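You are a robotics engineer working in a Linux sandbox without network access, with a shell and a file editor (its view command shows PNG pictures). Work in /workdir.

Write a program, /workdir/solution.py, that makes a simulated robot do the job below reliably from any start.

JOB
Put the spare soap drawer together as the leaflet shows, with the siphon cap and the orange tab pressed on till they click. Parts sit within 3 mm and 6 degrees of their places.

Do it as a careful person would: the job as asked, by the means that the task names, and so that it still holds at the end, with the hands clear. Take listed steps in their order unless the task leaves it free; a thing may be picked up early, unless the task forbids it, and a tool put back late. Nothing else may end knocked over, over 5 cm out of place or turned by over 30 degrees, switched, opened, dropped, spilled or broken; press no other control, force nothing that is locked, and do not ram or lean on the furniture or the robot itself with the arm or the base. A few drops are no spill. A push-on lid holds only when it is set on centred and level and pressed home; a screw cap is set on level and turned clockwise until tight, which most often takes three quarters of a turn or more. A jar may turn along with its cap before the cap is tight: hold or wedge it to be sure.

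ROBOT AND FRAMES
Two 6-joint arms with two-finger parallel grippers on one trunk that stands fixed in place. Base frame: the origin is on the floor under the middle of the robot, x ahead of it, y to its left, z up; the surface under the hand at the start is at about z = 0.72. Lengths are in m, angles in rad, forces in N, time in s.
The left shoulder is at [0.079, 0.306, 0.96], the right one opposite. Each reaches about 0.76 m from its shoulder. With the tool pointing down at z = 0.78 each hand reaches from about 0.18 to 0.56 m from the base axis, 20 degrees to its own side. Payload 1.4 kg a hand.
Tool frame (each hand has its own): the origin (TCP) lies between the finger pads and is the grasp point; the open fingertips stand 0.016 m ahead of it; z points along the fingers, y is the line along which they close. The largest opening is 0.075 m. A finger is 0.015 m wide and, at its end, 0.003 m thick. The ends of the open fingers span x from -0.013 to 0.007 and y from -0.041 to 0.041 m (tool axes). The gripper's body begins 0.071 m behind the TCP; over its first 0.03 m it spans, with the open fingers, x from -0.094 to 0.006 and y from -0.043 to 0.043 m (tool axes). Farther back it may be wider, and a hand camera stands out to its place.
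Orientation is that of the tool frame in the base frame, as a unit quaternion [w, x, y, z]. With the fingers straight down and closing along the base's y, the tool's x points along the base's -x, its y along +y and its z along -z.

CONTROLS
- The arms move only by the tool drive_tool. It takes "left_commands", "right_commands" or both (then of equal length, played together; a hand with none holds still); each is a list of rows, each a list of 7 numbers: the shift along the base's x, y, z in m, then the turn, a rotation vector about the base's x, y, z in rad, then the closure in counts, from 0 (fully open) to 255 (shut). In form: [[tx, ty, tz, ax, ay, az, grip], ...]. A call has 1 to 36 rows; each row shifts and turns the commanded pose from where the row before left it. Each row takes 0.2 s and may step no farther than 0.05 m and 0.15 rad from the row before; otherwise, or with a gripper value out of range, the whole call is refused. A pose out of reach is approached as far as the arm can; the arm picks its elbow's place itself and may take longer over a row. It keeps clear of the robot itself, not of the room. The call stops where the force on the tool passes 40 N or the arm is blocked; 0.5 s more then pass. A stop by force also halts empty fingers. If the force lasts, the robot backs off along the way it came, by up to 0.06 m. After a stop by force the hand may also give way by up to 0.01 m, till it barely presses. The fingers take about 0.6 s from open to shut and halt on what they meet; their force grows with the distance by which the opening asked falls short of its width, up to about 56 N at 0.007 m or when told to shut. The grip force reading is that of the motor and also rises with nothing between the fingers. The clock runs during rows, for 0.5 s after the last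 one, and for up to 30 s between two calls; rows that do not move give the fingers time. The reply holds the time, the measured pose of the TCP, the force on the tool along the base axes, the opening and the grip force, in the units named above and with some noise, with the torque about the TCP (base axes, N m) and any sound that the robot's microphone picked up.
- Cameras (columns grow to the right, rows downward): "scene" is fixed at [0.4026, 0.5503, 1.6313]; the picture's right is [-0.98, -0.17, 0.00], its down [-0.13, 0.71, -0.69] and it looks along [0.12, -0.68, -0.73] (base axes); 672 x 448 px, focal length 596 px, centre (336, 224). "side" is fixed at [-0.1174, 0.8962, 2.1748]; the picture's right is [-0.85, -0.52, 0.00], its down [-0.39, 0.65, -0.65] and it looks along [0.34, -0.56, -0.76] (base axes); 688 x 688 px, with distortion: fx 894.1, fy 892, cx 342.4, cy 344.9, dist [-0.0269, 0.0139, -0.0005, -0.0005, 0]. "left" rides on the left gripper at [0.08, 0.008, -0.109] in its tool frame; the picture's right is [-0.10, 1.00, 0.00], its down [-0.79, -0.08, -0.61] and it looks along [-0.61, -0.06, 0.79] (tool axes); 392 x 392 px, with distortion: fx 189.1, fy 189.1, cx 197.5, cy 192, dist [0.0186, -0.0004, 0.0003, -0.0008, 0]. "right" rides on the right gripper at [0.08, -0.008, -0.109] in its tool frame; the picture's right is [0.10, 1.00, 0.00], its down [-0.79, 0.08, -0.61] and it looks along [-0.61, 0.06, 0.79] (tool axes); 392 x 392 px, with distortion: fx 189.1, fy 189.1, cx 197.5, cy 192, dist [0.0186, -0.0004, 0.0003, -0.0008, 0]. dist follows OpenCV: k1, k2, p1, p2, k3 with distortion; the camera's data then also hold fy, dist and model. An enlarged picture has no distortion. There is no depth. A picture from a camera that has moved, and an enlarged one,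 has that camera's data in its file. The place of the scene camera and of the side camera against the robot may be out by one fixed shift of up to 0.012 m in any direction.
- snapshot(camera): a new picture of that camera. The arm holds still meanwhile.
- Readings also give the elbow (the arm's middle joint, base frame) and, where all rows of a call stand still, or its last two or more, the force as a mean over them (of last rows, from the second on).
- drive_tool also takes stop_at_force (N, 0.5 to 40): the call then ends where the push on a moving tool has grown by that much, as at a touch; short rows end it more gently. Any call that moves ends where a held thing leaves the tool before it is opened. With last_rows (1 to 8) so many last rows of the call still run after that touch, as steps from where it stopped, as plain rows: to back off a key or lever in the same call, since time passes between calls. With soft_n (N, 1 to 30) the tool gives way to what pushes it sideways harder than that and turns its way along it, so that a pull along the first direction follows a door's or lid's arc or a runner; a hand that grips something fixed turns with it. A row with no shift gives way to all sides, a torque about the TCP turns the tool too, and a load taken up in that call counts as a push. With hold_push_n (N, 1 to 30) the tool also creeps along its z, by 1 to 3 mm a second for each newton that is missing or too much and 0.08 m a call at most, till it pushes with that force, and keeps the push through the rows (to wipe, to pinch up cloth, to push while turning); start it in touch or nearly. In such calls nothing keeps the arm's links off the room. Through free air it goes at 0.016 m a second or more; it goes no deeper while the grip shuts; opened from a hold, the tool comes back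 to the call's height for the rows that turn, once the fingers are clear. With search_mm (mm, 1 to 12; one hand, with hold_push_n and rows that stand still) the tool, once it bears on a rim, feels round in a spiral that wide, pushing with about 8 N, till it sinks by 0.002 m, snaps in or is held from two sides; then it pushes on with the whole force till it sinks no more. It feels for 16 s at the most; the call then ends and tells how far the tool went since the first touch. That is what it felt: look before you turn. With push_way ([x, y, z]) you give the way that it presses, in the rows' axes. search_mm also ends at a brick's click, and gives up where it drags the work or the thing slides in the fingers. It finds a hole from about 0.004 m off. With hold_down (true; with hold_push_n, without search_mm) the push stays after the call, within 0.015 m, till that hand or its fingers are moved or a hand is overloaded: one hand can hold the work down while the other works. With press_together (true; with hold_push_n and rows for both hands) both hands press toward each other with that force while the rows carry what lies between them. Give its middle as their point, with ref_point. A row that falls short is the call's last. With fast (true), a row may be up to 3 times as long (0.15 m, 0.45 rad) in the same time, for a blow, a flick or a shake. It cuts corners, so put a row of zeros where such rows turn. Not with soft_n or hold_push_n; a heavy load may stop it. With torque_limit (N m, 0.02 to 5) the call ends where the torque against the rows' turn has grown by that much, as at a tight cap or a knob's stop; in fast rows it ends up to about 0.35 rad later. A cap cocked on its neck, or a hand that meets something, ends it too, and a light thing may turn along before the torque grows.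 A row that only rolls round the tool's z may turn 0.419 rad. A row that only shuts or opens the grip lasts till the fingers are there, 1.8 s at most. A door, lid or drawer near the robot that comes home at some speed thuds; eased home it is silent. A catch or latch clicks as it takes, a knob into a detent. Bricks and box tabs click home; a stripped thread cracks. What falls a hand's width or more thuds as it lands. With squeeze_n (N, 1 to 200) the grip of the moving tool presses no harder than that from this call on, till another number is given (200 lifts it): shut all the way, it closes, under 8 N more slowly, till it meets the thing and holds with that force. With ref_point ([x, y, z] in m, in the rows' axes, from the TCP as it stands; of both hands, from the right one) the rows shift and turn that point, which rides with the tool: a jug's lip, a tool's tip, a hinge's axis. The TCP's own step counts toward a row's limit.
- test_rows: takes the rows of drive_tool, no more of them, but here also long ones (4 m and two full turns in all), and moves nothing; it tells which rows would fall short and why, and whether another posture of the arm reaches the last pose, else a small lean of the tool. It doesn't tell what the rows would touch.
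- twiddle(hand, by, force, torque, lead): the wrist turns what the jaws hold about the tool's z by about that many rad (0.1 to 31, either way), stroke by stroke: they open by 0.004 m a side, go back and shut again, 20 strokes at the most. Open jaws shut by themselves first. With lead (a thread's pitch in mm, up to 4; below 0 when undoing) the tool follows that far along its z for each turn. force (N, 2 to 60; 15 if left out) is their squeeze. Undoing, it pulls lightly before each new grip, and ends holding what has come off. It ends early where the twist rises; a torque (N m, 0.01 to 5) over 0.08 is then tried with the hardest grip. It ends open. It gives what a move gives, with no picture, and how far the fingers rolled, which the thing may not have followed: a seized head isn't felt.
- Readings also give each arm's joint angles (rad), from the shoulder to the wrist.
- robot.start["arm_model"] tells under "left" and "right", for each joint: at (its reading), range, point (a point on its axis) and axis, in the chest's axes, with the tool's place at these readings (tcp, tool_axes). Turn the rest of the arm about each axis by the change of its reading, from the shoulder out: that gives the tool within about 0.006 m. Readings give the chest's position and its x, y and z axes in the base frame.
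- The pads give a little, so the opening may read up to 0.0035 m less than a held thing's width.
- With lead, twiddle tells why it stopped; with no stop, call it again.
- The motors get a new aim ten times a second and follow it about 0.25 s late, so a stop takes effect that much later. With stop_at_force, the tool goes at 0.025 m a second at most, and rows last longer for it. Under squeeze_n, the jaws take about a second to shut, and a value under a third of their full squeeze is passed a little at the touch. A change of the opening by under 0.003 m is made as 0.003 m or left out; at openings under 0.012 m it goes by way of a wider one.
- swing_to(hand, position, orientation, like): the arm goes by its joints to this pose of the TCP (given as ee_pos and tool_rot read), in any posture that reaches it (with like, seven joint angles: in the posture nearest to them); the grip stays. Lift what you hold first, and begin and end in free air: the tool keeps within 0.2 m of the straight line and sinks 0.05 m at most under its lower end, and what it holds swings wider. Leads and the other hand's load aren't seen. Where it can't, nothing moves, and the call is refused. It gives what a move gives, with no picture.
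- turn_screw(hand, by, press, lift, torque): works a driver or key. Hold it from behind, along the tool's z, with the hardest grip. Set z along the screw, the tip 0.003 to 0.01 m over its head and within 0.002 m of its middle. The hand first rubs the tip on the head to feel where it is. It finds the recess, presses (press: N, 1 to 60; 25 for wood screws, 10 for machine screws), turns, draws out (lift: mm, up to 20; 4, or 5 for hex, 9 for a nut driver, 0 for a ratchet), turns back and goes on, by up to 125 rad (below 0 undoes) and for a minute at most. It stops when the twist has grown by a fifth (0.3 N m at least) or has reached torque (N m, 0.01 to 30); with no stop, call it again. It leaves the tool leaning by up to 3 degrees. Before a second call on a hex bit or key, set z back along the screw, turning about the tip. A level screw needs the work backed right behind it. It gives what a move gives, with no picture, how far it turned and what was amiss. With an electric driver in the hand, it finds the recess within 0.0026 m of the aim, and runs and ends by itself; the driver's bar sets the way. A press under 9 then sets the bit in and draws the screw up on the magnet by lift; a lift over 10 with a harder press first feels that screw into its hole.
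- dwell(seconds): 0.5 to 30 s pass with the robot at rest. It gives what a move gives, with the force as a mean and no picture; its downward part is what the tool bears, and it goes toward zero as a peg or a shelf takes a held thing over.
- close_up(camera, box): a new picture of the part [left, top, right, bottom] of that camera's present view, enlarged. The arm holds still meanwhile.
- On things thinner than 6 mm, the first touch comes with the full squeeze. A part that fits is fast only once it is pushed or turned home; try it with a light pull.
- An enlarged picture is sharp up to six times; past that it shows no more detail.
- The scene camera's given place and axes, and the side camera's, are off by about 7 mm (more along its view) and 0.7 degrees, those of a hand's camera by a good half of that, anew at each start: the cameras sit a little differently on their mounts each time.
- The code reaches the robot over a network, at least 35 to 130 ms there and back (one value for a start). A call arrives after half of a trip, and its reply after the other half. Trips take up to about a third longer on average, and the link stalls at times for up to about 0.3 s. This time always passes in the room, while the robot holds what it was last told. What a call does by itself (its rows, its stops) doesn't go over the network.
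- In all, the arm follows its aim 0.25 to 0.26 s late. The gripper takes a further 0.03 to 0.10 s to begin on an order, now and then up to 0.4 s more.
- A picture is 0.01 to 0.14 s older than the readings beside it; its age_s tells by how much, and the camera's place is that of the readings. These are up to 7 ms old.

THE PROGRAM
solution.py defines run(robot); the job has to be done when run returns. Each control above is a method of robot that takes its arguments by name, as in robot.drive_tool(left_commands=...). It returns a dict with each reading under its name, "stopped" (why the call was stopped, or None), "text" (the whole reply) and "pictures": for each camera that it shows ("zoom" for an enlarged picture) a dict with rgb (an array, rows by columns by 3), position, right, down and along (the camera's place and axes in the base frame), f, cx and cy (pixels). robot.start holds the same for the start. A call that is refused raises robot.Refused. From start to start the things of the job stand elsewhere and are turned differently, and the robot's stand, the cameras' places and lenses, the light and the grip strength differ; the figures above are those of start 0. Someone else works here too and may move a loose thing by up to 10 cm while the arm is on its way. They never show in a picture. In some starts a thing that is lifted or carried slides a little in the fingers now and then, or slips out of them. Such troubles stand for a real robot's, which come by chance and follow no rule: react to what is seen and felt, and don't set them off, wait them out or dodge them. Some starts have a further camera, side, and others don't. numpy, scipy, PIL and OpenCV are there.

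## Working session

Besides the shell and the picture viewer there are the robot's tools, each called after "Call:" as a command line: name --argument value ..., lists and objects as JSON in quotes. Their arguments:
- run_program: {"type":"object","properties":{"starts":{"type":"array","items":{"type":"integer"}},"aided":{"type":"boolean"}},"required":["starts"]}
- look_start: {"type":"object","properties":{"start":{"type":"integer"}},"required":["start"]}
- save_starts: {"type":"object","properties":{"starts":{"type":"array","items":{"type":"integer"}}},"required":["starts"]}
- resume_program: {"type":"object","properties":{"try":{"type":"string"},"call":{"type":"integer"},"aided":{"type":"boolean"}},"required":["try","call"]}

Start 0 reads:
clock: 0.0
left_ee_pos: [0.299, 0.396, 0.9583]
left_tool_rot: [-0.01, -0.006, 1.0, 0.002]
left_wrist_force: [-0.2, -0.1, 0.2]
left_wrist_torque: [0.01, 0.0, 0.01]
left_grip_width: 0.075
left_grip_force: 0.0
left_joint angles: [-0.323, 0.124, 0.0, 1.785, 1.253, 1.581, -0.311]
left_elbow: [0.1101, 0.317, 1.2219]
right_ee_pos: [0.3133, -0.2779, 0.9951]
right_tool_rot: [-0.001, -0.003, 1.0, 0.004]
right_wrist_force: [0.3, -0.1, -0.3]
right_wrist_torque: [-0.01, -0.04, -0.01]
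right_grip_width: 0.075
right_grip_force: 0.0
right_joint angles: [0.07, 0.099, 0.0, 1.662, 1.382, 1.562, 0.066]
right_elbow: [0.106, -0.2971, 1.2231]
chest position: [0.0002, -0.0001, 0.9599]
chest axes: [[1.0, 0.0, 0.0], [0.0, 1.0, 0.0], [0.0, 0.0, 1.0]]
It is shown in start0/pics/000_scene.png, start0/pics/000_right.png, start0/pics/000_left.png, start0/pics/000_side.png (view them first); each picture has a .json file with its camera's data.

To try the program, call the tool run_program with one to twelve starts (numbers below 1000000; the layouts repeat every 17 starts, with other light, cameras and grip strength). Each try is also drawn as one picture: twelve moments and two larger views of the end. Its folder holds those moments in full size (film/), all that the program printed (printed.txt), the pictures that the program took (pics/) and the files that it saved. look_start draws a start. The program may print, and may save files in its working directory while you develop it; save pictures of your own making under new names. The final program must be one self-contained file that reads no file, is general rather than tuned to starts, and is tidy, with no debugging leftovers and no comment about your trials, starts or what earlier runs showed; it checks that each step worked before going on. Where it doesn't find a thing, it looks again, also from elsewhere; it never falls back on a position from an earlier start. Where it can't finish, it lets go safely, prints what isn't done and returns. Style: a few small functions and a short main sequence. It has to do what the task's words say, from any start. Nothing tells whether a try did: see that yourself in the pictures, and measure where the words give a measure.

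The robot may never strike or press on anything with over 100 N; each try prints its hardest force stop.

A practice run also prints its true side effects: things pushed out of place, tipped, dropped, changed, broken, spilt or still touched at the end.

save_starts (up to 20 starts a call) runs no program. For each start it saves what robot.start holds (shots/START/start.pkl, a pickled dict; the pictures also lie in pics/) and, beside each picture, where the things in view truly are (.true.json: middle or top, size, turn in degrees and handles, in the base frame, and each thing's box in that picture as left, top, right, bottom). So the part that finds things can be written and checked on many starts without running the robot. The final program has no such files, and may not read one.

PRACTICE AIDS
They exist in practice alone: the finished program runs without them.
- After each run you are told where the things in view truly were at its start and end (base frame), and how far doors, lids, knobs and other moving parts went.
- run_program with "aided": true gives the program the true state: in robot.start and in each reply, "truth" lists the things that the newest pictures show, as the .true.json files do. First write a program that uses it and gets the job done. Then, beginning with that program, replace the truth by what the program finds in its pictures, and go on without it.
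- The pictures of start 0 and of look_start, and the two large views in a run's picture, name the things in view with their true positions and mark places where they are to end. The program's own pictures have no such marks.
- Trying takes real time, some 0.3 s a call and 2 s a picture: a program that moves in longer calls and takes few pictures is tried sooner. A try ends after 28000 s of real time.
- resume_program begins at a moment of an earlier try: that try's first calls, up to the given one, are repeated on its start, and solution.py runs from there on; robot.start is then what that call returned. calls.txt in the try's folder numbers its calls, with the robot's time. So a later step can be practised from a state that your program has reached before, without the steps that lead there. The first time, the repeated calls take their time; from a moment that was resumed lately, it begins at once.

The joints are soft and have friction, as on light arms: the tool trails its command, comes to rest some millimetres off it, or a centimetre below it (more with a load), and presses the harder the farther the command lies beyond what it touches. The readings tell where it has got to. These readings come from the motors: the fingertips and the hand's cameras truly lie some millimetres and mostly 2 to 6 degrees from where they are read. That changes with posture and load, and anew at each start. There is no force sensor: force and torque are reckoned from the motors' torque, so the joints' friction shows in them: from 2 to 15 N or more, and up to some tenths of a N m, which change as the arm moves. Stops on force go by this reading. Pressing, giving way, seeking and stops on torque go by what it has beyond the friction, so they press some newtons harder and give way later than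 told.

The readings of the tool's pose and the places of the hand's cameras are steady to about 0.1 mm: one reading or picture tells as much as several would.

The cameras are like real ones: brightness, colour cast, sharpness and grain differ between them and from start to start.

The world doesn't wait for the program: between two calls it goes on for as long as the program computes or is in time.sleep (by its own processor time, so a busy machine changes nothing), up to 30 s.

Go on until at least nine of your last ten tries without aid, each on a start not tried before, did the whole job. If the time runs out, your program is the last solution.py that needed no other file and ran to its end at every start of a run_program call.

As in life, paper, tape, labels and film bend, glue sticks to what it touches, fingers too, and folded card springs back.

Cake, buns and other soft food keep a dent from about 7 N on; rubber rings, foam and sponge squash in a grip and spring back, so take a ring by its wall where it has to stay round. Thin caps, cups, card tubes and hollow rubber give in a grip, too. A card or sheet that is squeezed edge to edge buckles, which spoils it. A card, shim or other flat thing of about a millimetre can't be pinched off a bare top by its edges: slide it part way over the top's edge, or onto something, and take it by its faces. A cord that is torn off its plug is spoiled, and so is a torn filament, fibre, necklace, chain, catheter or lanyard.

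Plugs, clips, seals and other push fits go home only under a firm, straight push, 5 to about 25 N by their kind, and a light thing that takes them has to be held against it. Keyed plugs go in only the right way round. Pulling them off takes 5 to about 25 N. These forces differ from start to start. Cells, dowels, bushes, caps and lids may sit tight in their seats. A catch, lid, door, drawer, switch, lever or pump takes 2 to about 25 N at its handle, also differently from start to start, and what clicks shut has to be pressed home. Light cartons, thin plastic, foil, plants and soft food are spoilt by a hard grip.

```bash
cd /workdir; ls -laR . | head -50; cat start0/pics/*.json; nproc; free -g; python3 -c "import cv2, scipy, numpy; print(cv2.__version__, scipy.__version__, numpy.__version__)"; pip list 2>/dev/null
```

```text
.:
total 16
drwxr-xr-x  4 agent agent 4096 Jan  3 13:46 .
drwxr-xr-x 22 root  root  4096 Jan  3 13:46 ..
drwxr-xr-x  2 agent agent 4096 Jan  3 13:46 pics
drwxr-xr-x  3 agent agent 4096 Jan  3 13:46 start0

./pics:
total 8
drwxr-xr-x 2 agent agent 4096 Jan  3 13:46 .
drwxr-xr-x 4 agent agent 4096 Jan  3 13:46 ..

./start0:
total 12
drwxr-xr-x 3 agent agent 4096 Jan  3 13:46 .
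drwxr-xr-x 4 agent agent 4096 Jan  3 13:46 ..
drwxr-xr-x 2 agent agent 4096 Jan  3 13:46 pics

./start0/pics:
total 1388
drwxr-xr-x 2 agent agent   4096 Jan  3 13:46 .
drwxr-xr-x 3 agent agent   4096 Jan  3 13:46 ..
-rw-r--r-- 1 agent agent    277 Jan  1  1970 000_left.json
-rw-r--r-- 1 agent agent 180249 Jan  1  1970 000_left.png
-rw-r--r-- 1 agent agent    276 Jan  1  1970 000_right.json
-rw-r--r-- 1 agent agent 196034 Jan  1  1970 000_right.png
-rw-r--r-- 1 agent agent    197 Jan  1  1970 000_scene.json
-rw-r--r-- 1 agent agent 461781 Jan  1  1970 000_scene.png
-rw-r--r-- 1 agent agent    277 Jan  1  1970 000_side.json
-rw-r--r-- 1 agent agent 549302 Jan  1  1970 000_side.png
{"position": [0.2214, 0.4027, 1.0691], "right": [0.086, 0.9963, 0.0022], "down": [0.8002, -0.0704, 0.5956], "along": [0.5935, -0.0494, -0.8033], "f": 189.1, "cx": 197.5, "cy": 192.0, "fy": 189.1, "dist": [0.0186, -0.0004, 0.0003, -0.0008, 0], "model": "radial", "age_s": 0.089}{"position": [0.2334, -0.2868, 1.1057], "right": [-0.1026, 0.9947, 0.0094], "down": [0.7874, 0.0754, 0.6119], "along": [0.6079, 0.0701, -0.7909], "f": 189.1, "cx": 197.5, "cy": 192.0, "fy": 189.1, "dist": [0.0186, -0.0004, 0.0003, -0.0008, 0], "model": "radial", "age_s": 0.1}{"position": [0.4026, 0.5503, 1.6313], "right": [-0.9846, -0.1746, 0.0], "down": [-0.1266, 0.714, -0.6886], "along": [0.1202, -0.678, -0.7251], "f": 596.2, "cx": 336.0, "cy": 224.0, "age_s": 0.081}{"position": [-0.1174, 0.8962, 2.1748], "right": [-0.854, -0.5202, 0.0], "down": [-0.3943, 0.6474, -0.6522], "along": [0.3393, -0.557, -0.758], "f": 894.1, "cx": 342.4, "cy": 344.9, "fy": 892.0, "dist": [-0.0269, 0.0139, -0.0005, -0.0005, 0], "model": "radial", "age_s": 0.102}2
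               total        used        free      shared  buff/cache   available
Mem:               3           0           3           0           0           3
Swap:              0           0           0
4.12.0 1.16.1 2.3.5
```

View /workdir/start0/pics/000_scene.png

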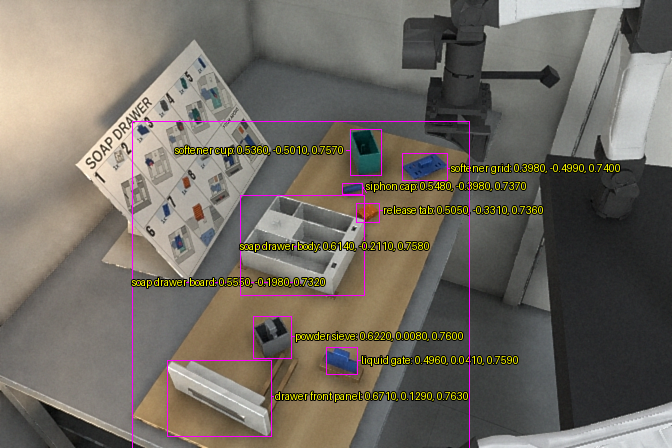

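View /workdir/start0/pics/000_side.png

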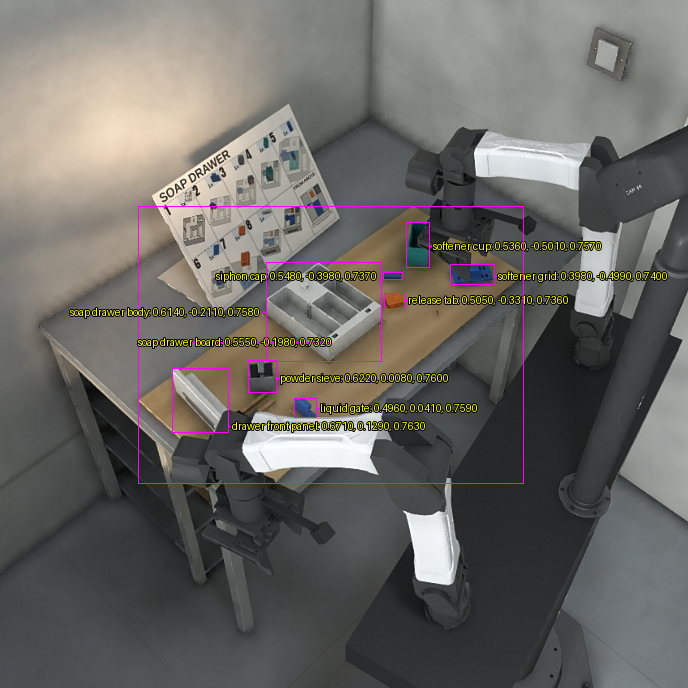

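View /workdir/start0/pics/000_left.png

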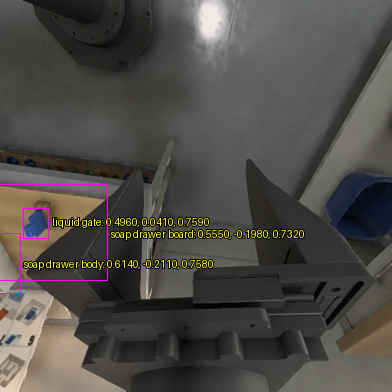

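View /workdir/start0/pics/000_right.png

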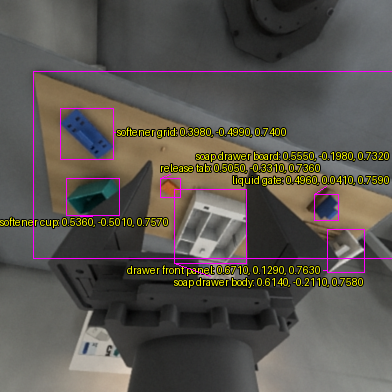

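Call:
save_starts --starts '[0,1,2,3,4,5,6,7,8,9,10,11,12,13,14,15,16]'

```text
shots/0: start.pkl, pics/000_scene.true.json, pics/000_right.true.json, pics/000_left.true.json, pics/000_side.true.json
shots/1: start.pkl, pics/000_scene.true.json, pics/000_right.true.json, pics/000_left.true.json, pics/000_side.true.json
shots/2: start.pkl, pics/000_scene.true.json, pics/000_right.true.json, pics/000_left.true.json, pics/000_side.true.json
shots/3: start.pkl, pics/000_scene.true.json, pics/000_right.true.json, pics/000_left.true.json, pics/000_side.true.json
shots/4: start.pkl, pics/000_scene.true.json, pics/000_right.true.json, pics/000_left.true.json, pics/000_side.true.json
shots/5: start.pkl, pics/000_scene.true.json, pics/000_right.true.json, pics/000_left.true.json, pics/000_side.true.json
shots/6: start.pkl, pics/000_scene.true.json, pics/000_right.true.json, pics/000_left.true.json, pics/000_side.true.json
shots/7: start.pkl, pics/000_scene.true.json, pics/000_right.true.json, pics/000_left.true.json, pics/000_side.true.json
shots/8: start.pkl, pics/000_scene.true.json, pics/000_right.true.json, pics/000_left.true.json, pics/000_side.true.json
shots/9: start.pkl, pics/000_scene.true.json, pics/000_right.true.json, pics/000_left.true.json, pics/000_side.true.json
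shots/10: start.pkl, pics/000_scene.true.json, pics/000_right.true.json, pics/000_left.true.json, pics/000_side.true.json
shots/11: start.pkl, pics/000_scene.true.json, pics/000_right.true.json, pics/000_left.true.json, pics/000_side.true.json
shots/12: start.pkl, pics/000_scene.true.json, pics/000_right.true.json, pics/000_left.true.json, pics/000_side.true.json
shots/13: start.pkl, pics/000_scene.true.json, pics/000_right.true.json, pics/000_left.true.json, pics/000_side.true.json
shots/14: start.pkl, pics/000_scene.true.json, pics/000_right.true.json, pics/000_left.true.json, pics/000_side.true.json
shots/15: start.pkl, pics/000_scene.true.json, pics/000_right.true.json, pics/000_left.true.json, pics/000_side.true.json
shots/16: start.pkl, pics/000_scene.true.json, pics/000_right.true.json, pics/000_left.true.json, pics/000_side.true.json
```

```bash
cd /workdir; ls -R shots | head -40; cat shots/0/pics/*scene*.true.json
```

```text
shots:
0
1
10
11
12
13
14
15
16
2
3
4
5
6
7
8
9

shots/0:
pics
start.pkl

shots/0/pics:
000_left.json
000_left.png
000_left.true.json
000_right.json
000_right.png
000_right.true.json
000_scene.json
000_scene.png
000_scene.true.json
000_side.json
000_side.png
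000_side.true.json

shots/1:
pics
start.pkl
{"time_s": 0.0, "things": [{"name": "liquid gate", "centre": [0.496, 0.041, 0.759], "size": [0.054, 0.012, 0.061], "yaw": -13.0, "tilt": 0, "foot_top_z": [0.729, 0.79], "box": [326, 347, 357, 374]}, {"name": "powder sieve", "centre": [0.622, 0.008, 0.76], "size": [0.041, 0.05, 0.063], "yaw": -51.0, "tilt": 0, "foot_top_z": [0.729, 0.792], "box": [253, 316, 291, 358]}, {"name": "softener cup", "centre": [0.536, -0.501, 0.757], "size": [0.049, 0.09, 0.056], "yaw": -158.0, "tilt": 0, "foot_top_z": [0.729, 0.785], "box": [350, 129, 381, 175]}, {"name": "softener grid", "centre": [0.398, -0.499, 0.74], "size": [0.049, 0.09, 0.022], "yaw": 130.0, "tilt": 0, "foot_top_z": [0.729, 0.751], "box": [402, 153, 447, 180]}, {"name": "drawer front panel", "centre": [0.671, 0.129, 0.763], "size": [0.18, 0.034, 0.068], "yaw": 162.0, "tilt": 0, "foot_top_z": [0.729, 0.797], "box": [167, 360, 271, 436]}, {"name": "siphon cap", "centre": [0.548, -0.398, 0.737], "size": [0.016, 0.016, 0.041], "yaw": 24.0, "tilt": 90, "foot_top_z": [0.729, 0.745], "box": [342, 183, 362, 194]}, {"name": "release tab", "centre": [0.505, -0.331, 0.736], "size": [0.028, 0.038, 0.014], "yaw": -41.0, "tilt": 0, "foot_top_z": [0.729, 0.743], "box": [356, 203, 379, 222]}, {"name": "soap drawer board", "centre": [0.555, -0.198, 0.732], "size": [0.84, 0.34, 0.025], "yaw": -103.0, "tilt": 0, "foot_top_z": [0.72, 0.745], "box": [132, 121, 469, 448]}, {"name": "soap drawer body", "centre": [0.614, -0.211, 0.758], "size": [0.16, 0.19, 0.058], "yaw": -103.0, "tilt": 0, "foot_top_z": [0.729, 0.787], "box": [240, 195, 364, 295]}]}
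```

```bash
cd /workdir; cat > showtruth.py <<'E'
import json,glob,pickle
for s in range(17):
    d={}
    for f in glob.glob(f'shots/{s}/pics/*.true.json'):
        for t in json.load(open(f))['things']: d[t['name']]=t
    st=pickle.load(open(f'shots/{s}/start.pkl','rb'))
    print('==',s,list(st['pictures']),st['pictures']['scene']['position'],st['pictures']['scene']['rgb'].shape,st['pictures']['scene']['f'],st['left_ee_pos'],st['right_ee_pos'],st['chest position'])
    for k in sorted(d): t=d[k]; print('   %-20s'%k,t['centre'],t['size'],t['yaw'],t['tilt'],t['foot_top_z'])
E
python3 showtruth.py; python3 -c "
import pickle
st=pickle.load(open('shots/0/start.pkl','rb'))
for k,v in st.items():
    if k!='pictures': print(k,v)
print({k:v for k,v in st['pictures']['left'].items() if k!='rgb'})
"
```

```text
== 0 ['scene', 'right', 'left', 'side'] [0.4026 0.5503 1.6313] (448, 672, 3) 596.2 [0.299, 0.396, 0.9583] [0.3133, -0.2779, 0.9951] [0.0002, -0.0001, 0.9599]
   drawer front panel   [0.671, 0.129, 0.763] [0.18, 0.034, 0.068] 162.0 0 [0.729, 0.797]
   liquid gate          [0.496, 0.041, 0.759] [0.054, 0.012, 0.061] -13.0 0 [0.729, 0.79]
   powder sieve         [0.622, 0.008, 0.76] [0.041, 0.05, 0.063] -51.0 0 [0.729, 0.792]
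   release tab          [0.505, -0.331, 0.736] [0.028, 0.038, 0.014] -41.0 0 [0.729, 0.743]
   siphon cap           [0.548, -0.398, 0.737] [0.016, 0.016, 0.041] 24.0 90 [0.729, 0.745]
   soap drawer board    [0.555, -0.198, 0.732] [0.84, 0.34, 0.025] -103.0 0 [0.72, 0.745]
   soap drawer body     [0.614, -0.211, 0.758] [0.16, 0.19, 0.058] -103.0 0 [0.729, 0.787]
   softener cup         [0.536, -0.501, 0.757] [0.049, 0.09, 0.056] -158.0 0 [0.729, 0.785]
   softener grid        [0.398, -0.499, 0.74] [0.049, 0.09, 0.022] 130.0 0 [0.729, 0.751]
== 1 ['scene', 'right', 'left', 'side'] [0.1522 0.4678 1.7234] (448, 672, 3) 615.4 [0.2658, 0.4626, 0.9565] [0.2594, -0.4623, 0.9581] [-0.0001, 0.0, 0.9599]
stopped None
text clock: 0.0
left_ee_pos: [0.299, 0.396, 0.9583]
left_tool_rot: [-0.01, -0.006, 1.0, 0.002]
left_wrist_force: [-0.2, -0.1, 0.2]
left_wrist_torque: [0.01, 0.0, 0.01]
left_grip_width: 0.075
left_grip_force: 0.0
left_joint angles: [-0.323, 0.124, 0.0, 1.785, 1.253, 1.581, -0.311]
left_elbow: [0.1101, 0.317, 1.2219]
right_ee_pos: [0.3133, -0.2779, 0.9951]
right_tool_rot: [-0.001, -0.003, 1.0, 0.004]
right_wrist_force: [0.3, -0.1, -0.3]
right_wrist_torque: [-0.01, -0.04, -0.01]
right_grip_width: 0.075
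right_grip_force: 0.0
right_joint angles: [0.07, 0.099, 0.0, 1.662, 1.382, 1.562, 0.066]
right_elbow: [0.106, -0.2971, 1.2231]
chest position: [0.0002, -0.0001, 0.9599]
chest axes: [[1.0, 0.0, 0.0], [0.0, 1.0, 0.0], [0.0, 0.0, 1.0]]
clock 0.0
left_ee_pos [0.299, 0.396, 0.9583]
left_tool_rot [-0.01, -0.006, 1.0, 0.002]
left_wrist_force [-0.2, -0.1, 0.2]
left_wrist_torque [0.01, 0.0, 0.01]
left_grip_width 0.075
left_grip_force 0.0
left_joint angles [-0.323, 0.124, 0.0, 1.785, 1.253, 1.581, -0.311]
left_elbow [0.1101, 0.317, 1.2219]
right_ee_pos [0.3133, -0.2779, 0.9951]
right_tool_rot [-0.001, -0.003, 1.0, 0.004]
right_wrist_force [0.3, -0.1, -0.3]
right_wrist_torque [-0.01, -0.04, -0.01]
right_grip_width 0.075
right_grip_force 0.0
right_joint angles [0.07, 0.099, 0.0, 1.662, 1.382, 1.562, 0.066]
right_elbow [0.106, -0.2971, 1.2231]
chest position [0.0002, -0.0001, 0.9599]
chest axes [[1.0, 0.0, 0.0], [0.0, 1.0, 0.0], [0.0, 0.0, 1.0]]
arm_model {'left': {'at': [-0.32289, 0.12305, 0.0, 1.7846, 1.2528, 1.58092, -0.31119], 'range': [[-2.58309, 3.01942], [-1.53589, 2.05949], [0.0, 0.0], [0.03491, 3.05433], [-1.53589, 1.53589], [0.03491, 3.10669], [-2.05949, 2.05949]], 'point': [[0.06, 0.3, -0.0409], [0.079, 0.3063, 0.0], [0.079, 0.3063, 0.0], [0.1097, 0.3166, 0.262], [0.3478, 0.3963, 0.2376], [0.3839, 0.4084, 0.1629], [0.3457, 0.396, 0.1283]], 'axis': [[0.0, 0.0, -1.0], [-0.3172, 0.9483, 0.0], [0.0, 0.0, 0.0], [-0.3172, 0.9483, 0.0], [-0.3172, 0.9483, 0.0], [0.9482, 0.3172, -0.0189], [0.0211, -0.0037, 0.9998]], 'slides': [False, False, False, False, False, False, False], 'tcp': [0.299, 0.3959, -0.0017], 'tool_axes': [[-0.9997, -0.0116, 0.0211], [-0.0115, 0.9999, 0.0039], [-0.0211, 0.0037, -0.9998]]}, 'right': {'at': [0.07069, 0.09948, 0.0, 1.66173, 1.38143, 1.5619, 0.06562], 'range':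 [[-2.58309, 3.01942], [-1.53589, 2.05949], [0.0, 0.0], [0.03491, 3.05433], [-1.53589, 1.53589], [0.03491, 3.10669], [-2.05949, 2.05949]], 'point': [[0.06, -0.3, -0.0409], [0.0799, -0.2986, 0.0], [0.0799, -0.2986, 0.0], [0.1061, -0.2967, 0.2627], [0.3574, -0.2789, 0.2752], [0.3967, -0.2762, 0.2012], [0.3573, -0.2787, 0.1659]], 'axis': [[0.0, 0.0, 1.0], [-0.0706, 0.9975, 0.0], [0.0, 0.0, 0.0], [-0.0706, 0.9975, 0.0], [-0.0706, 0.9975, 0.0], [-0.9975, -0.0706, 0.0011], [-0.0017, 0.0088, -1.0]], 'slides': [False, False, False, False, False, False, False], 'tcp': [0.3131, -0.2777, 0.035], 'tool_axes': [[-1.0, -0.0049, 0.0017], [-0.0049, 1.0, 0.0088], [-0.0017, 0.0088, -1.0]]}}
{'position': array([0.2214, 0.4027, 1.0691]), 'right': array([0.086 , 0.9963, 0.0022]), 'down': array([ 0.8002, -0.0704,  0.5956]), 'along': array([ 0.5935, -0.0494, -0.8033]), 'f': 189.1, 'cx': 197.5, 'cy': 192.0, 'fy': 189.1, 'dist': array([ 0.0186, -0.0004,  0.0003, -0.0008,  0.    ]), 'model': 'radial', 'age_s': 0.089}Traceback (most recent call last):
  File "/workdir/showtruth.py", line 8, in <module>
    for k in sorted(d): t=d[k]; print('   %-20s'%k,t['centre'],t['size'],t['yaw'],t['tilt'],t['foot_top_z'])
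                                                               ~^^^^^^^^
KeyError: 'size'
```

```bash
cd /workdir; python3 -c "
from PIL import Image
W=Image.new('RGB',(672*3,448*3))
for s in range(9):
    im=Image.open(f'shots/{s}/pics/000_scene.png'); W.paste(im,(672*(s%3),448*(s//3)))
W.save('m1.png')
W=Image.new('RGB',(672*3,448*3))
for s in range(9,17):
    im=Image.open(f'shots/{s}/pics/000_scene.png'); W.paste(im,(672*(s%3),448*(s//3-3)))
W.save('m2.png')
"
```

```text
(no output)
```

View /workdir/m1.png

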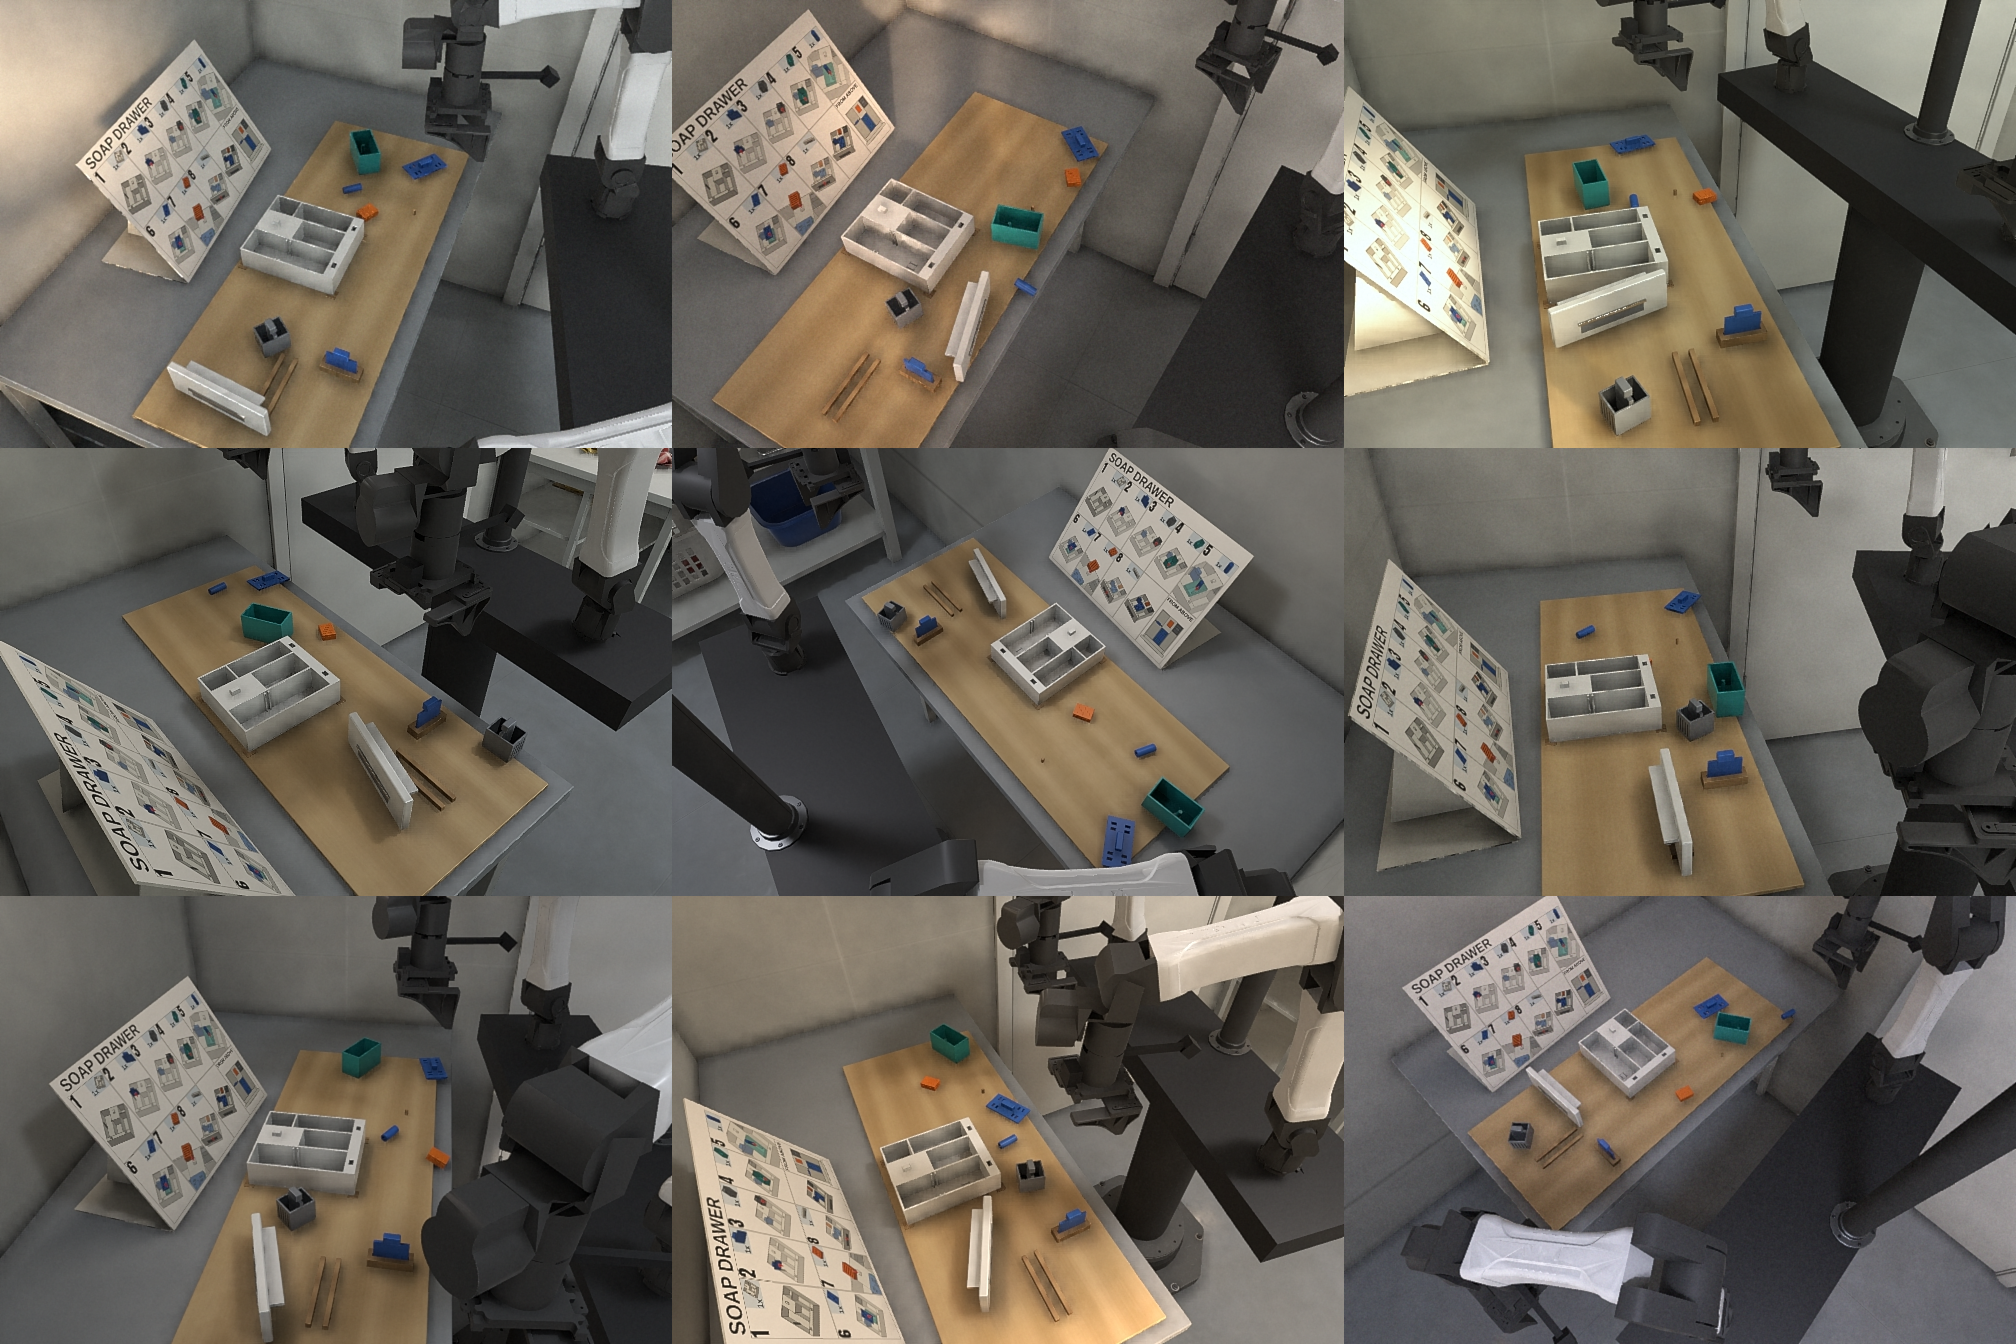

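View /workdir/m2.png

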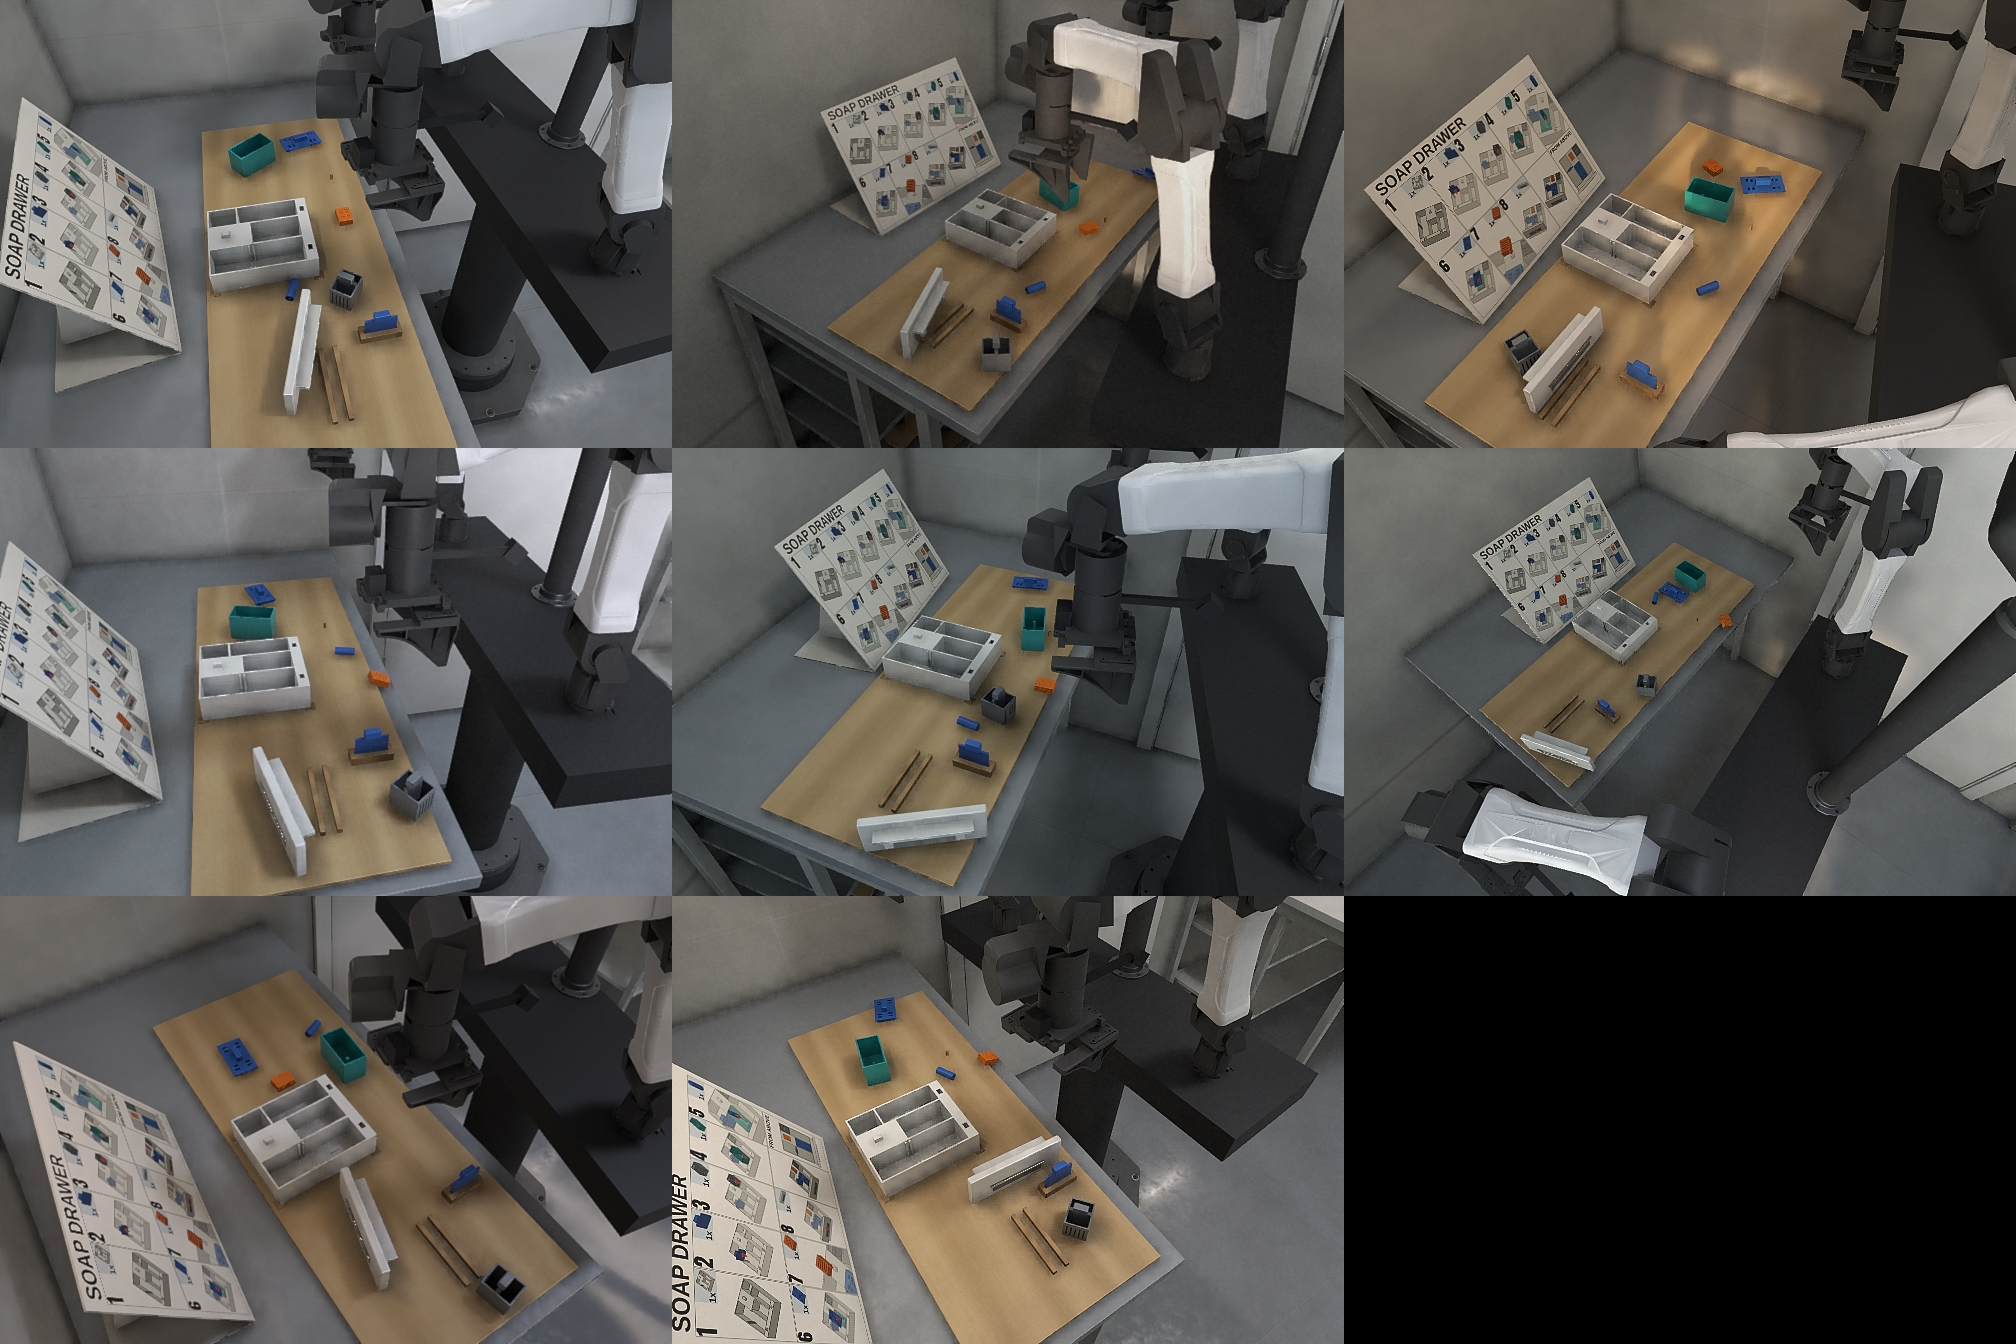

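```bash
cd /workdir; cat > showtruth.py <<'E'
import json,glob,pickle
for s in range(17):
    d={}
    for f in glob.glob(f'shots/{s}/pics/*.true.json'):
        for t in json.load(open(f))['things']: d[t['name']]=t
    st=pickle.load(open(f'shots/{s}/start.pkl','rb'))
    print('==',s,len(st['pictures']),st['pictures']['scene']['position'],st['pictures']['scene']['f'],st['left_ee_pos'],st['right_ee_pos'])
    print('; '.join('%s %s %s'%(k.split()[-1],t.get('centre',t),t.get('yaw')) for k,t in sorted(d.items())))
E
python3 showtruth.py
cat > solution.py <<'E'
import numpy as np
from PIL import Image
def run(robot):
    def z(cam,box,name):
        r=robot.close_up(camera=cam,box=box)
        p=r['pictures']['zoom']
        print(name,p['rgb'].shape,{k:v for k,v in p.items() if k!='rgb'})
        Image.fromarray(p['rgb']).save(name+'.png')
    z('scene',[375,0,585,225],'leaf')
    z('scene',[375,0,485,110],'leaf1')
    z('scene',[430,50,540,160],'leaf2')
    z('scene',[475,90,585,200],'leaf3')
    z('scene',[375,70,485,180],'leaf4')
    z('scene',[430,120,540,230],'leaf5')
    z('scene',[315,150,440,260],'body')
    z('scene',[200,105,340,200],'left')
    z('scene',[395,245,545,420],'right')
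E
```

```text
== 0 4 [0.4026 0.5503 1.6313] 596.2 [0.299, 0.396, 0.9583] [0.3133, -0.2779, 0.9951]
panel [0.671, 0.129, 0.763] 162.0; gate [0.496, 0.041, 0.759] -13.0; sieve [0.622, 0.008, 0.76] -51.0; tab [0.505, -0.331, 0.736] -41.0; cap [0.548, -0.398, 0.737] 24.0; board [0.555, -0.198, 0.732] -103.0; body [0.614, -0.211, 0.758] -103.0; cup [0.536, -0.501, 0.757] -158.0; grid [0.398, -0.499, 0.74] 130.0
== 1 4 [0.1522 0.4678 1.7234] 615.4 [0.2658, 0.4626, 0.9565] [0.2594, -0.4623, 0.9581]
door [-0.107, -0.692, 0.999] None; panel [0.479, 0.118, 0.763] -69.0; gate [0.495, 0.229, 0.759] 5.0; sieve [0.592, 0.152, 0.76] -20.0; tab [0.508, -0.282, 0.736] -140.0; cap [0.446, -0.013, 0.733] 133.0; cup [0.523, -0.101, 0.757] -70.0; grid [0.544, -0.372, 0.74] -125.0
== 2 4 [0.8016 0.7315 1.3768] 615.4 [0.2758, 0.4477, 1.0188] [0.3642, -0.2326, 0.9595]
panel [0.616, 0.077, 0.763] -176.0; gate [0.456, 0.194, 0.759] -11.0; sieve [0.657, 0.25, 0.76] 99.0; tab [0.335, -0.158, 0.736] 93.0; cap [0.467, -0.193, 0.737] 63.0; board [0.521, -0.043, 0.732] -101.0; body [0.58, -0.055, 0.758] -101.0; cup [0.528, -0.263, 0.757] -5.0; grid [0.38, -0.42, 0.74] -88.0
== 3 4 [0.7894 0.6048 1.3811] 516.2 [0.3327, 0.2138, 0.9598] [0.2769, -0.4372, 0.9567]
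panel [0.471, 0.258, 0.763] 78.0; gate [0.339, 0.218, 0.759] 3.0; sieve [0.275, 0.325, 0.76] -174.0; tab [0.33, -0.089, 0.736] 159.0; cap [0.44, -0.368, 0.737] 20.0; board [0.46, 0.004, 0.732] -87.0; body [0.52, 0.007, 0.758] -87.0; cup [0.429, -0.156, 0.757] 32.0; grid [0.323, -0.337, 0.736] 96.0
== 4 4 [ 0.1282 -0.3981  1.684 ] 514.6 [0.2292, 0.4979, 1.0033] [0.29, -0.4223, 0.958]
panel [0.525, 0.363, 0.763] 82.0; gate [0.347, 0.318, 0.759] 9.0; sieve [0.295, 0.393, 0.76] -63.0; tab [0.537, -0.031, 0.736] 36.0; cap [0.594, -0.164, 0.737] -7.0; cup [0.554, -0.282, 0.757] -163.0; grid [0.438, -0.281, 0.74] 136.0
== 5 4 [0.4927 0.8383 1.4241] 615.4 [0.254, 0.4734, 1.0051] [0.2686, -0.4518, 0.9567]
panel [0.541, 0.238, 0.763] -77.0; gate [0.459, 0.148, 0.759] 13.0; sieve [0.506, 0.03, 0.76] -54.0; tab [0.617, -0.16, 0.736] 64.0; cap [0.744, -0.268, 0.737] 51.0; cup [0.454, -0.052, 0.757] -169.0; grid [0.541, -0.409, 0.74] 154.0
== 6 4 [0.4578 0.7606 1.4151] 569.0 [0.2715, 0.4524, 0.9573] [0.2872, -0.1687, 0.9885]
panel [0.566, 0.231, 0.763] 102.0; gate [0.387, 0.181, 0.759] -7.0; sieve [0.539, 0.091, 0.76] -51.0; tab [0.287, -0.07, 0.734] 66.0; cap [0.374, -0.14, 0.737] -40.0; board [0.468, -0.052, 0.732] -97.0; body [0.528, -0.059, 0.758] -97.0; cup [0.43, -0.404, 0.757] -36.0; grid [0.262, -0.397, 0.74] -174.0
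== 7 4 [0.6371 0.6308 1.4949] 461.3 [0.3432, 0.1987, 0.9606] [0.3021, -0.1391, 0.9595]
panel [0.584, 0.273, 0.763] -106.0; gate [0.413, 0.263, 0.759] 9.0; sieve [0.452, 0.143, 0.76] 84.0; tab [0.593, -0.191, 0.736] 52.0; cap [0.466, 0.034, 0.737] -160.0; board [0.557, 0.064, 0.732] -81.0; body [0.617, 0.074, 0.758] -81.0; cup [0.522, -0.299, 0.757] -148.0; grid [0.438, -0.06, 0.74] -142.0
== 8 4 [0.0876 0.382  1.6864] 440.6 [0.2677, 0.4536, 0.9564] [0.2549, -0.472, 0.9574]
panel [0.647, 0.144, 0.763] 177.0; gate [0.46, 0.171, 0.759] -5.0; sieve [0.635, 0.273, 0.76] -141.0; tab [0.426, -0.071, 0.736] -20.0; cap [0.372, -0.458, 0.737] -104.0; cup [0.452, -0.299, 0.757] 118.0; grid [0.553, -0.339, 0.74] -14.0
== 9 4 [0.5836 0.6444 1.4378] 481.4 [0.3499, 0.182, 0.9599] [0.3093, -0.1231, 0.9837]
panel [0.542, 0.272, 0.763] 69.0; gate [0.415, 0.258, 0.759] -3.0; sieve [0.448, 0.173, 0.76] -42.0; tab [0.399, -0.014, 0.736] 179.0; cap [0.537, 0.137, 0.737] -109.0; board [0.512, 0.032, 0.732] -93.0; body [0.572, 0.029, 0.758] -93.0; cup [0.551, -0.233, 0.757] 119.0; grid [0.431, -0.285, 0.74] 100.0
== 10 4 [0.0406 0.969  1.5573] 615.4 [0.3028, 0.1336, 1.018] [0.2687, -0.4508, 0.9578]
panel [0.522, 0.282, 0.763] 100.0; gate [0.389, 0.216, 0.759] -10.0; sieve [0.367, 0.314, 0.76] -63.0; tab [0.346, -0.13, 0.736] 139.0; cap [0.379, 0.109, 0.737] -59.0; board [0.461, -0.019, 0.732] -100.0; body [0.52, -0.029, 0.758] -100.0; cup [0.453, -0.217, 0.757] 62.0; grid [0.277, -0.425, 0.737] 71.0
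== 11 4 [0.3246 0.5414 1.6311] 615.4 [0.2954, 0.4051, 0.959] [0.2162, -0.5122, 0.9578]
panel [0.64, 0.099, 0.763] -104.0; gate [0.506, 0.093, 0.759] -13.0; sieve [0.704, 0.108, 0.76] 55.0; tab [0.531, -0.443, 0.736] -124.0; cap [0.454, -0.121, 0.737] -128.0; cup [0.507, -0.324, 0.757] -96.0; grid [0.416, -0.424, 0.74] -68.0
== 12 4 [0.5237 0.7988 1.3355] 508.5 [0.2953, 0.2618, 0.9595] [0.2958, -0.4118, 0.9562]
panel [0.51, 0.352, 0.763] 106.0; gate [0.366, 0.251, 0.759] 3.0; sieve [0.327, 0.352, 0.76] -144.0; tab [0.31, 0.057, 0.734] 91.0; cap [0.359, -0.04, 0.737] 93.0; board [0.487, 0.037, 0.732] -87.0; body [0.547, 0.04, 0.758] -87.0; cup [0.542, -0.142, 0.757] 76.0; grid [0.524, -0.31, 0.74] -162.0
== 13 4 [0.3716 0.657  1.4145] 505.1 [0.3069, 0.1273, 0.9605] [0.2623, -0.4617, 0.958]
panel [0.554, 0.298, 0.763] 18.0; gate [0.519, 0.142, 0.759] -12.0; sieve [0.503, 0.013, 0.76] -113.0; tab [0.426, -0.076, 0.736] -98.0; cap [0.551, 0.054, 0.737] 162.0; board [0.582, -0.096, 0.732] -102.0; cup [0.472, -0.232, 0.757] -175.0; grid [0.511, -0.456, 0.74] 92.0
== 14 4 [0.0832 0.3637 1.6734] 395.7 [0.2944, 0.4062, 0.9813] [0.2132, -0.5075, 1.0251]
panel [0.517, 0.219, 0.763] -165.0; gate [0.497, 0.073, 0.759] -4.0; sieve [0.455, -0.045, 0.76] 117.0; tab [0.399, -0.372, 0.734] -124.0; cap [0.628, -0.323, 0.737] 24.0; cup [0.577, -0.447, 0.757] -98.0; grid [0.594, -0.378, 0.74] 86.0
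== 15 4 [0.6768 0.6162 1.5647] 567.5 [0.3453, 0.1888, 0.9603] [0.2899, -0.4211, 0.9578]
panel [0.484, 0.267, 0.763] 87.0; gate [0.308, 0.251, 0.759] 12.0; sieve [0.347, 0.425, 0.76] 23.0; tab [0.509, -0.075, 0.736] -75.0; cap [0.408, -0.185, 0.737] 36.0; board [0.46, 0.057, 0.732] -78.0; body [0.519, 0.07, 0.758] -78.0; cup [0.387, -0.076, 0.757] 9.0; grid [0.572, -0.167, 0.74] -172.0
== 16 4 [0.742  0.5939 1.4998] 500.9 [0.329, 0.2193, 0.9902] [0.2802, -0.4334, 0.9573]
panel [0.435, 0.207, 0.763] 173.0; gate [0.383, 0.269, 0.759] -4.0; sieve [0.41, 0.351, 0.76] -56.0; tab [0.292, -0.062, 0.734] 90.0; cap [0.393, -0.076, 0.737] 5.0; board [0.477, 0.042, 0.732] -94.0; body [0.537, 0.038, 0.758] -94.0; cup [0.502, -0.182, 0.757] -17.0; grid [0.389, -0.347, 0.737] 155.0
```

Call:
run_program --starts '[4]'

```text
start 4: the program ran to its end; ended at 3 s after 9 calls; force stops 0; side effects: none; picture: runs/002_start4/film.png
truly, at the start (base frame, m): liquid gate middle [0.347, 0.318, 0.759], turned 9.0 degrees; powder sieve middle [0.295, 0.393, 0.76], turned -63.0 degrees; softener cup middle [0.554, -0.282, 0.757], turned -163.0 degrees; softener grid middle [0.438, -0.281, 0.74], turned 136.0 degrees; drawer front panel middle [0.525, 0.363, 0.763], turned 82.0 degrees; siphon cap middle [0.594, -0.164, 0.737], turned -7.0 degrees; release tab middle [0.537, -0.031, 0.736], turned 36.0 degrees
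truly, at the end (base frame, m): liquid gate middle [0.347, 0.318, 0.759], turned 9.0 degrees; powder sieve middle [0.295, 0.393, 0.76], turned -63.0 degrees; softener cup middle [0.554, -0.282, 0.757], turned -163.0 degrees; softener grid middle [0.438, -0.281, 0.74], turned 136.0 degrees; drawer front panel middle [0.525, 0.363, 0.763], turned 82.0 degrees; siphon cap middle [0.594, -0.164, 0.737], turned -7.0 degrees; release tab middle [0.537, -0.031, 0.736], turned 36.0 degrees
leaf (448, 672, 3) {'position': array([ 0.1282, -0.3981,  1.684 ]), 'right': array([ 0.8607, -0.5091,  0.    ]), 'down': array([-0.4224, -0.7142, -0.5581]), 'along': array([ 0.2842,  0.4804, -0.8298]), 'f': 1024.6, 'cx': 49.3, 'cy': 446.0, 'age_s': 0.071}
leaf1 (448, 672, 3) {'position': array([ 0.1282, -0.3981,  1.684 ]), 'right': array([ 0.8607, -0.5091,  0.    ]), 'down': array([-0.4224, -0.7142, -0.5581]), 'along': array([ 0.2842,  0.4804, -0.8298]), 'f': 2095.9, 'cx': -46.8, 'cy': 912.3, 'age_s': 0.064}
leaf2 (448, 672, 3) {'position': array([ 0.1282, -0.3981,  1.684 ]), 'right': array([ 0.8607, -0.5091,  0.    ]), 'down': array([-0.4224, -0.7142, -0.5581]), 'along': array([ 0.2842,  0.4804, -0.8298]), 'f': 2095.9, 'cx': -270.8, 'cy': 708.7, 'age_s': 0.058}
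leaf3 (448, 672, 3) {'position': array([ 0.1282, -0.3981,  1.684 ]), 'right': array([ 0.8607, -0.5091,  0.    ]), 'down': array([-0.4224, -0.7142, -0.5581]), 'along': array([ 0.2842,  0.4804, -0.8298]), 'f': 2095.9, 'cx': -454.1, 'cy': 545.7, 'age_s': 0.091}
leaf4 (448, 672, 3) {'position': array([ 0.1282, -0.3981,  1.684 ]), 'right': array([ 0.8607, -0.5091,  0.    ]), 'down': array([-0.4224, -0.7142, -0.5581]), 'along': array([ 0.2842,  0.4804, -0.8298]), 'f': 2095.9, 'cx': -46.8, 'cy': 627.2, 'age_s': 0.078}
leaf5 (448, 672, 3) {'position': array([ 0.1282, -0.3981,  1.684 ]), 'right': array([ 0.8607, -0.5091,  0.    ]), 'down': array([-0.4224, -0.7142, -0.5581]), 'along': array([ 0.2842,  0.4804, -0.8298]), 'f': 2095.9, 'cx': -270.8, 'cy': 423.6, 'age_s': 0.111}
body (448, 672, 3) {'position': array([ 0.1282, -0.3981,  1.684 ]), 'right': array([ 0.8607, -0.5091,  0.    ]), 'down': array([-0.4224, -0.7142, -0.5581]), 'along': array([ 0.2842,  0.4804, -0.8298]), 'f': 2095.9, 'cx': 167.0, 'cy': 301.4, 'age_s': 0.098}
left (448, 672, 3) {'position': array([ 0.1282, -0.3981,  1.684 ]), 'right': array([ 0.8607, -0.5091,  0.    ]), 'down': array([-0.4224, -0.7142, -0.5581]), 'along': array([ 0.2842,  0.4804, -0.8298]), 'f': 2426.8, 'cx': 647.2, 'cy': 561.2, 'age_s': 0.105}
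right (448, 672, 3) {'position': array([ 0.1282, -0.3981,  1.684 ]), 'right': array([ 0.8607, -0.5091,  0.    ]), 'down': array([-0.4224, -0.7142, -0.5581]), 'along': array([ 0.2842,  0.4804, -0.8298]), 'f': 1317.4, 'cx': -7.0, 'cy': -53.8, 'age_s': 0.122}
```

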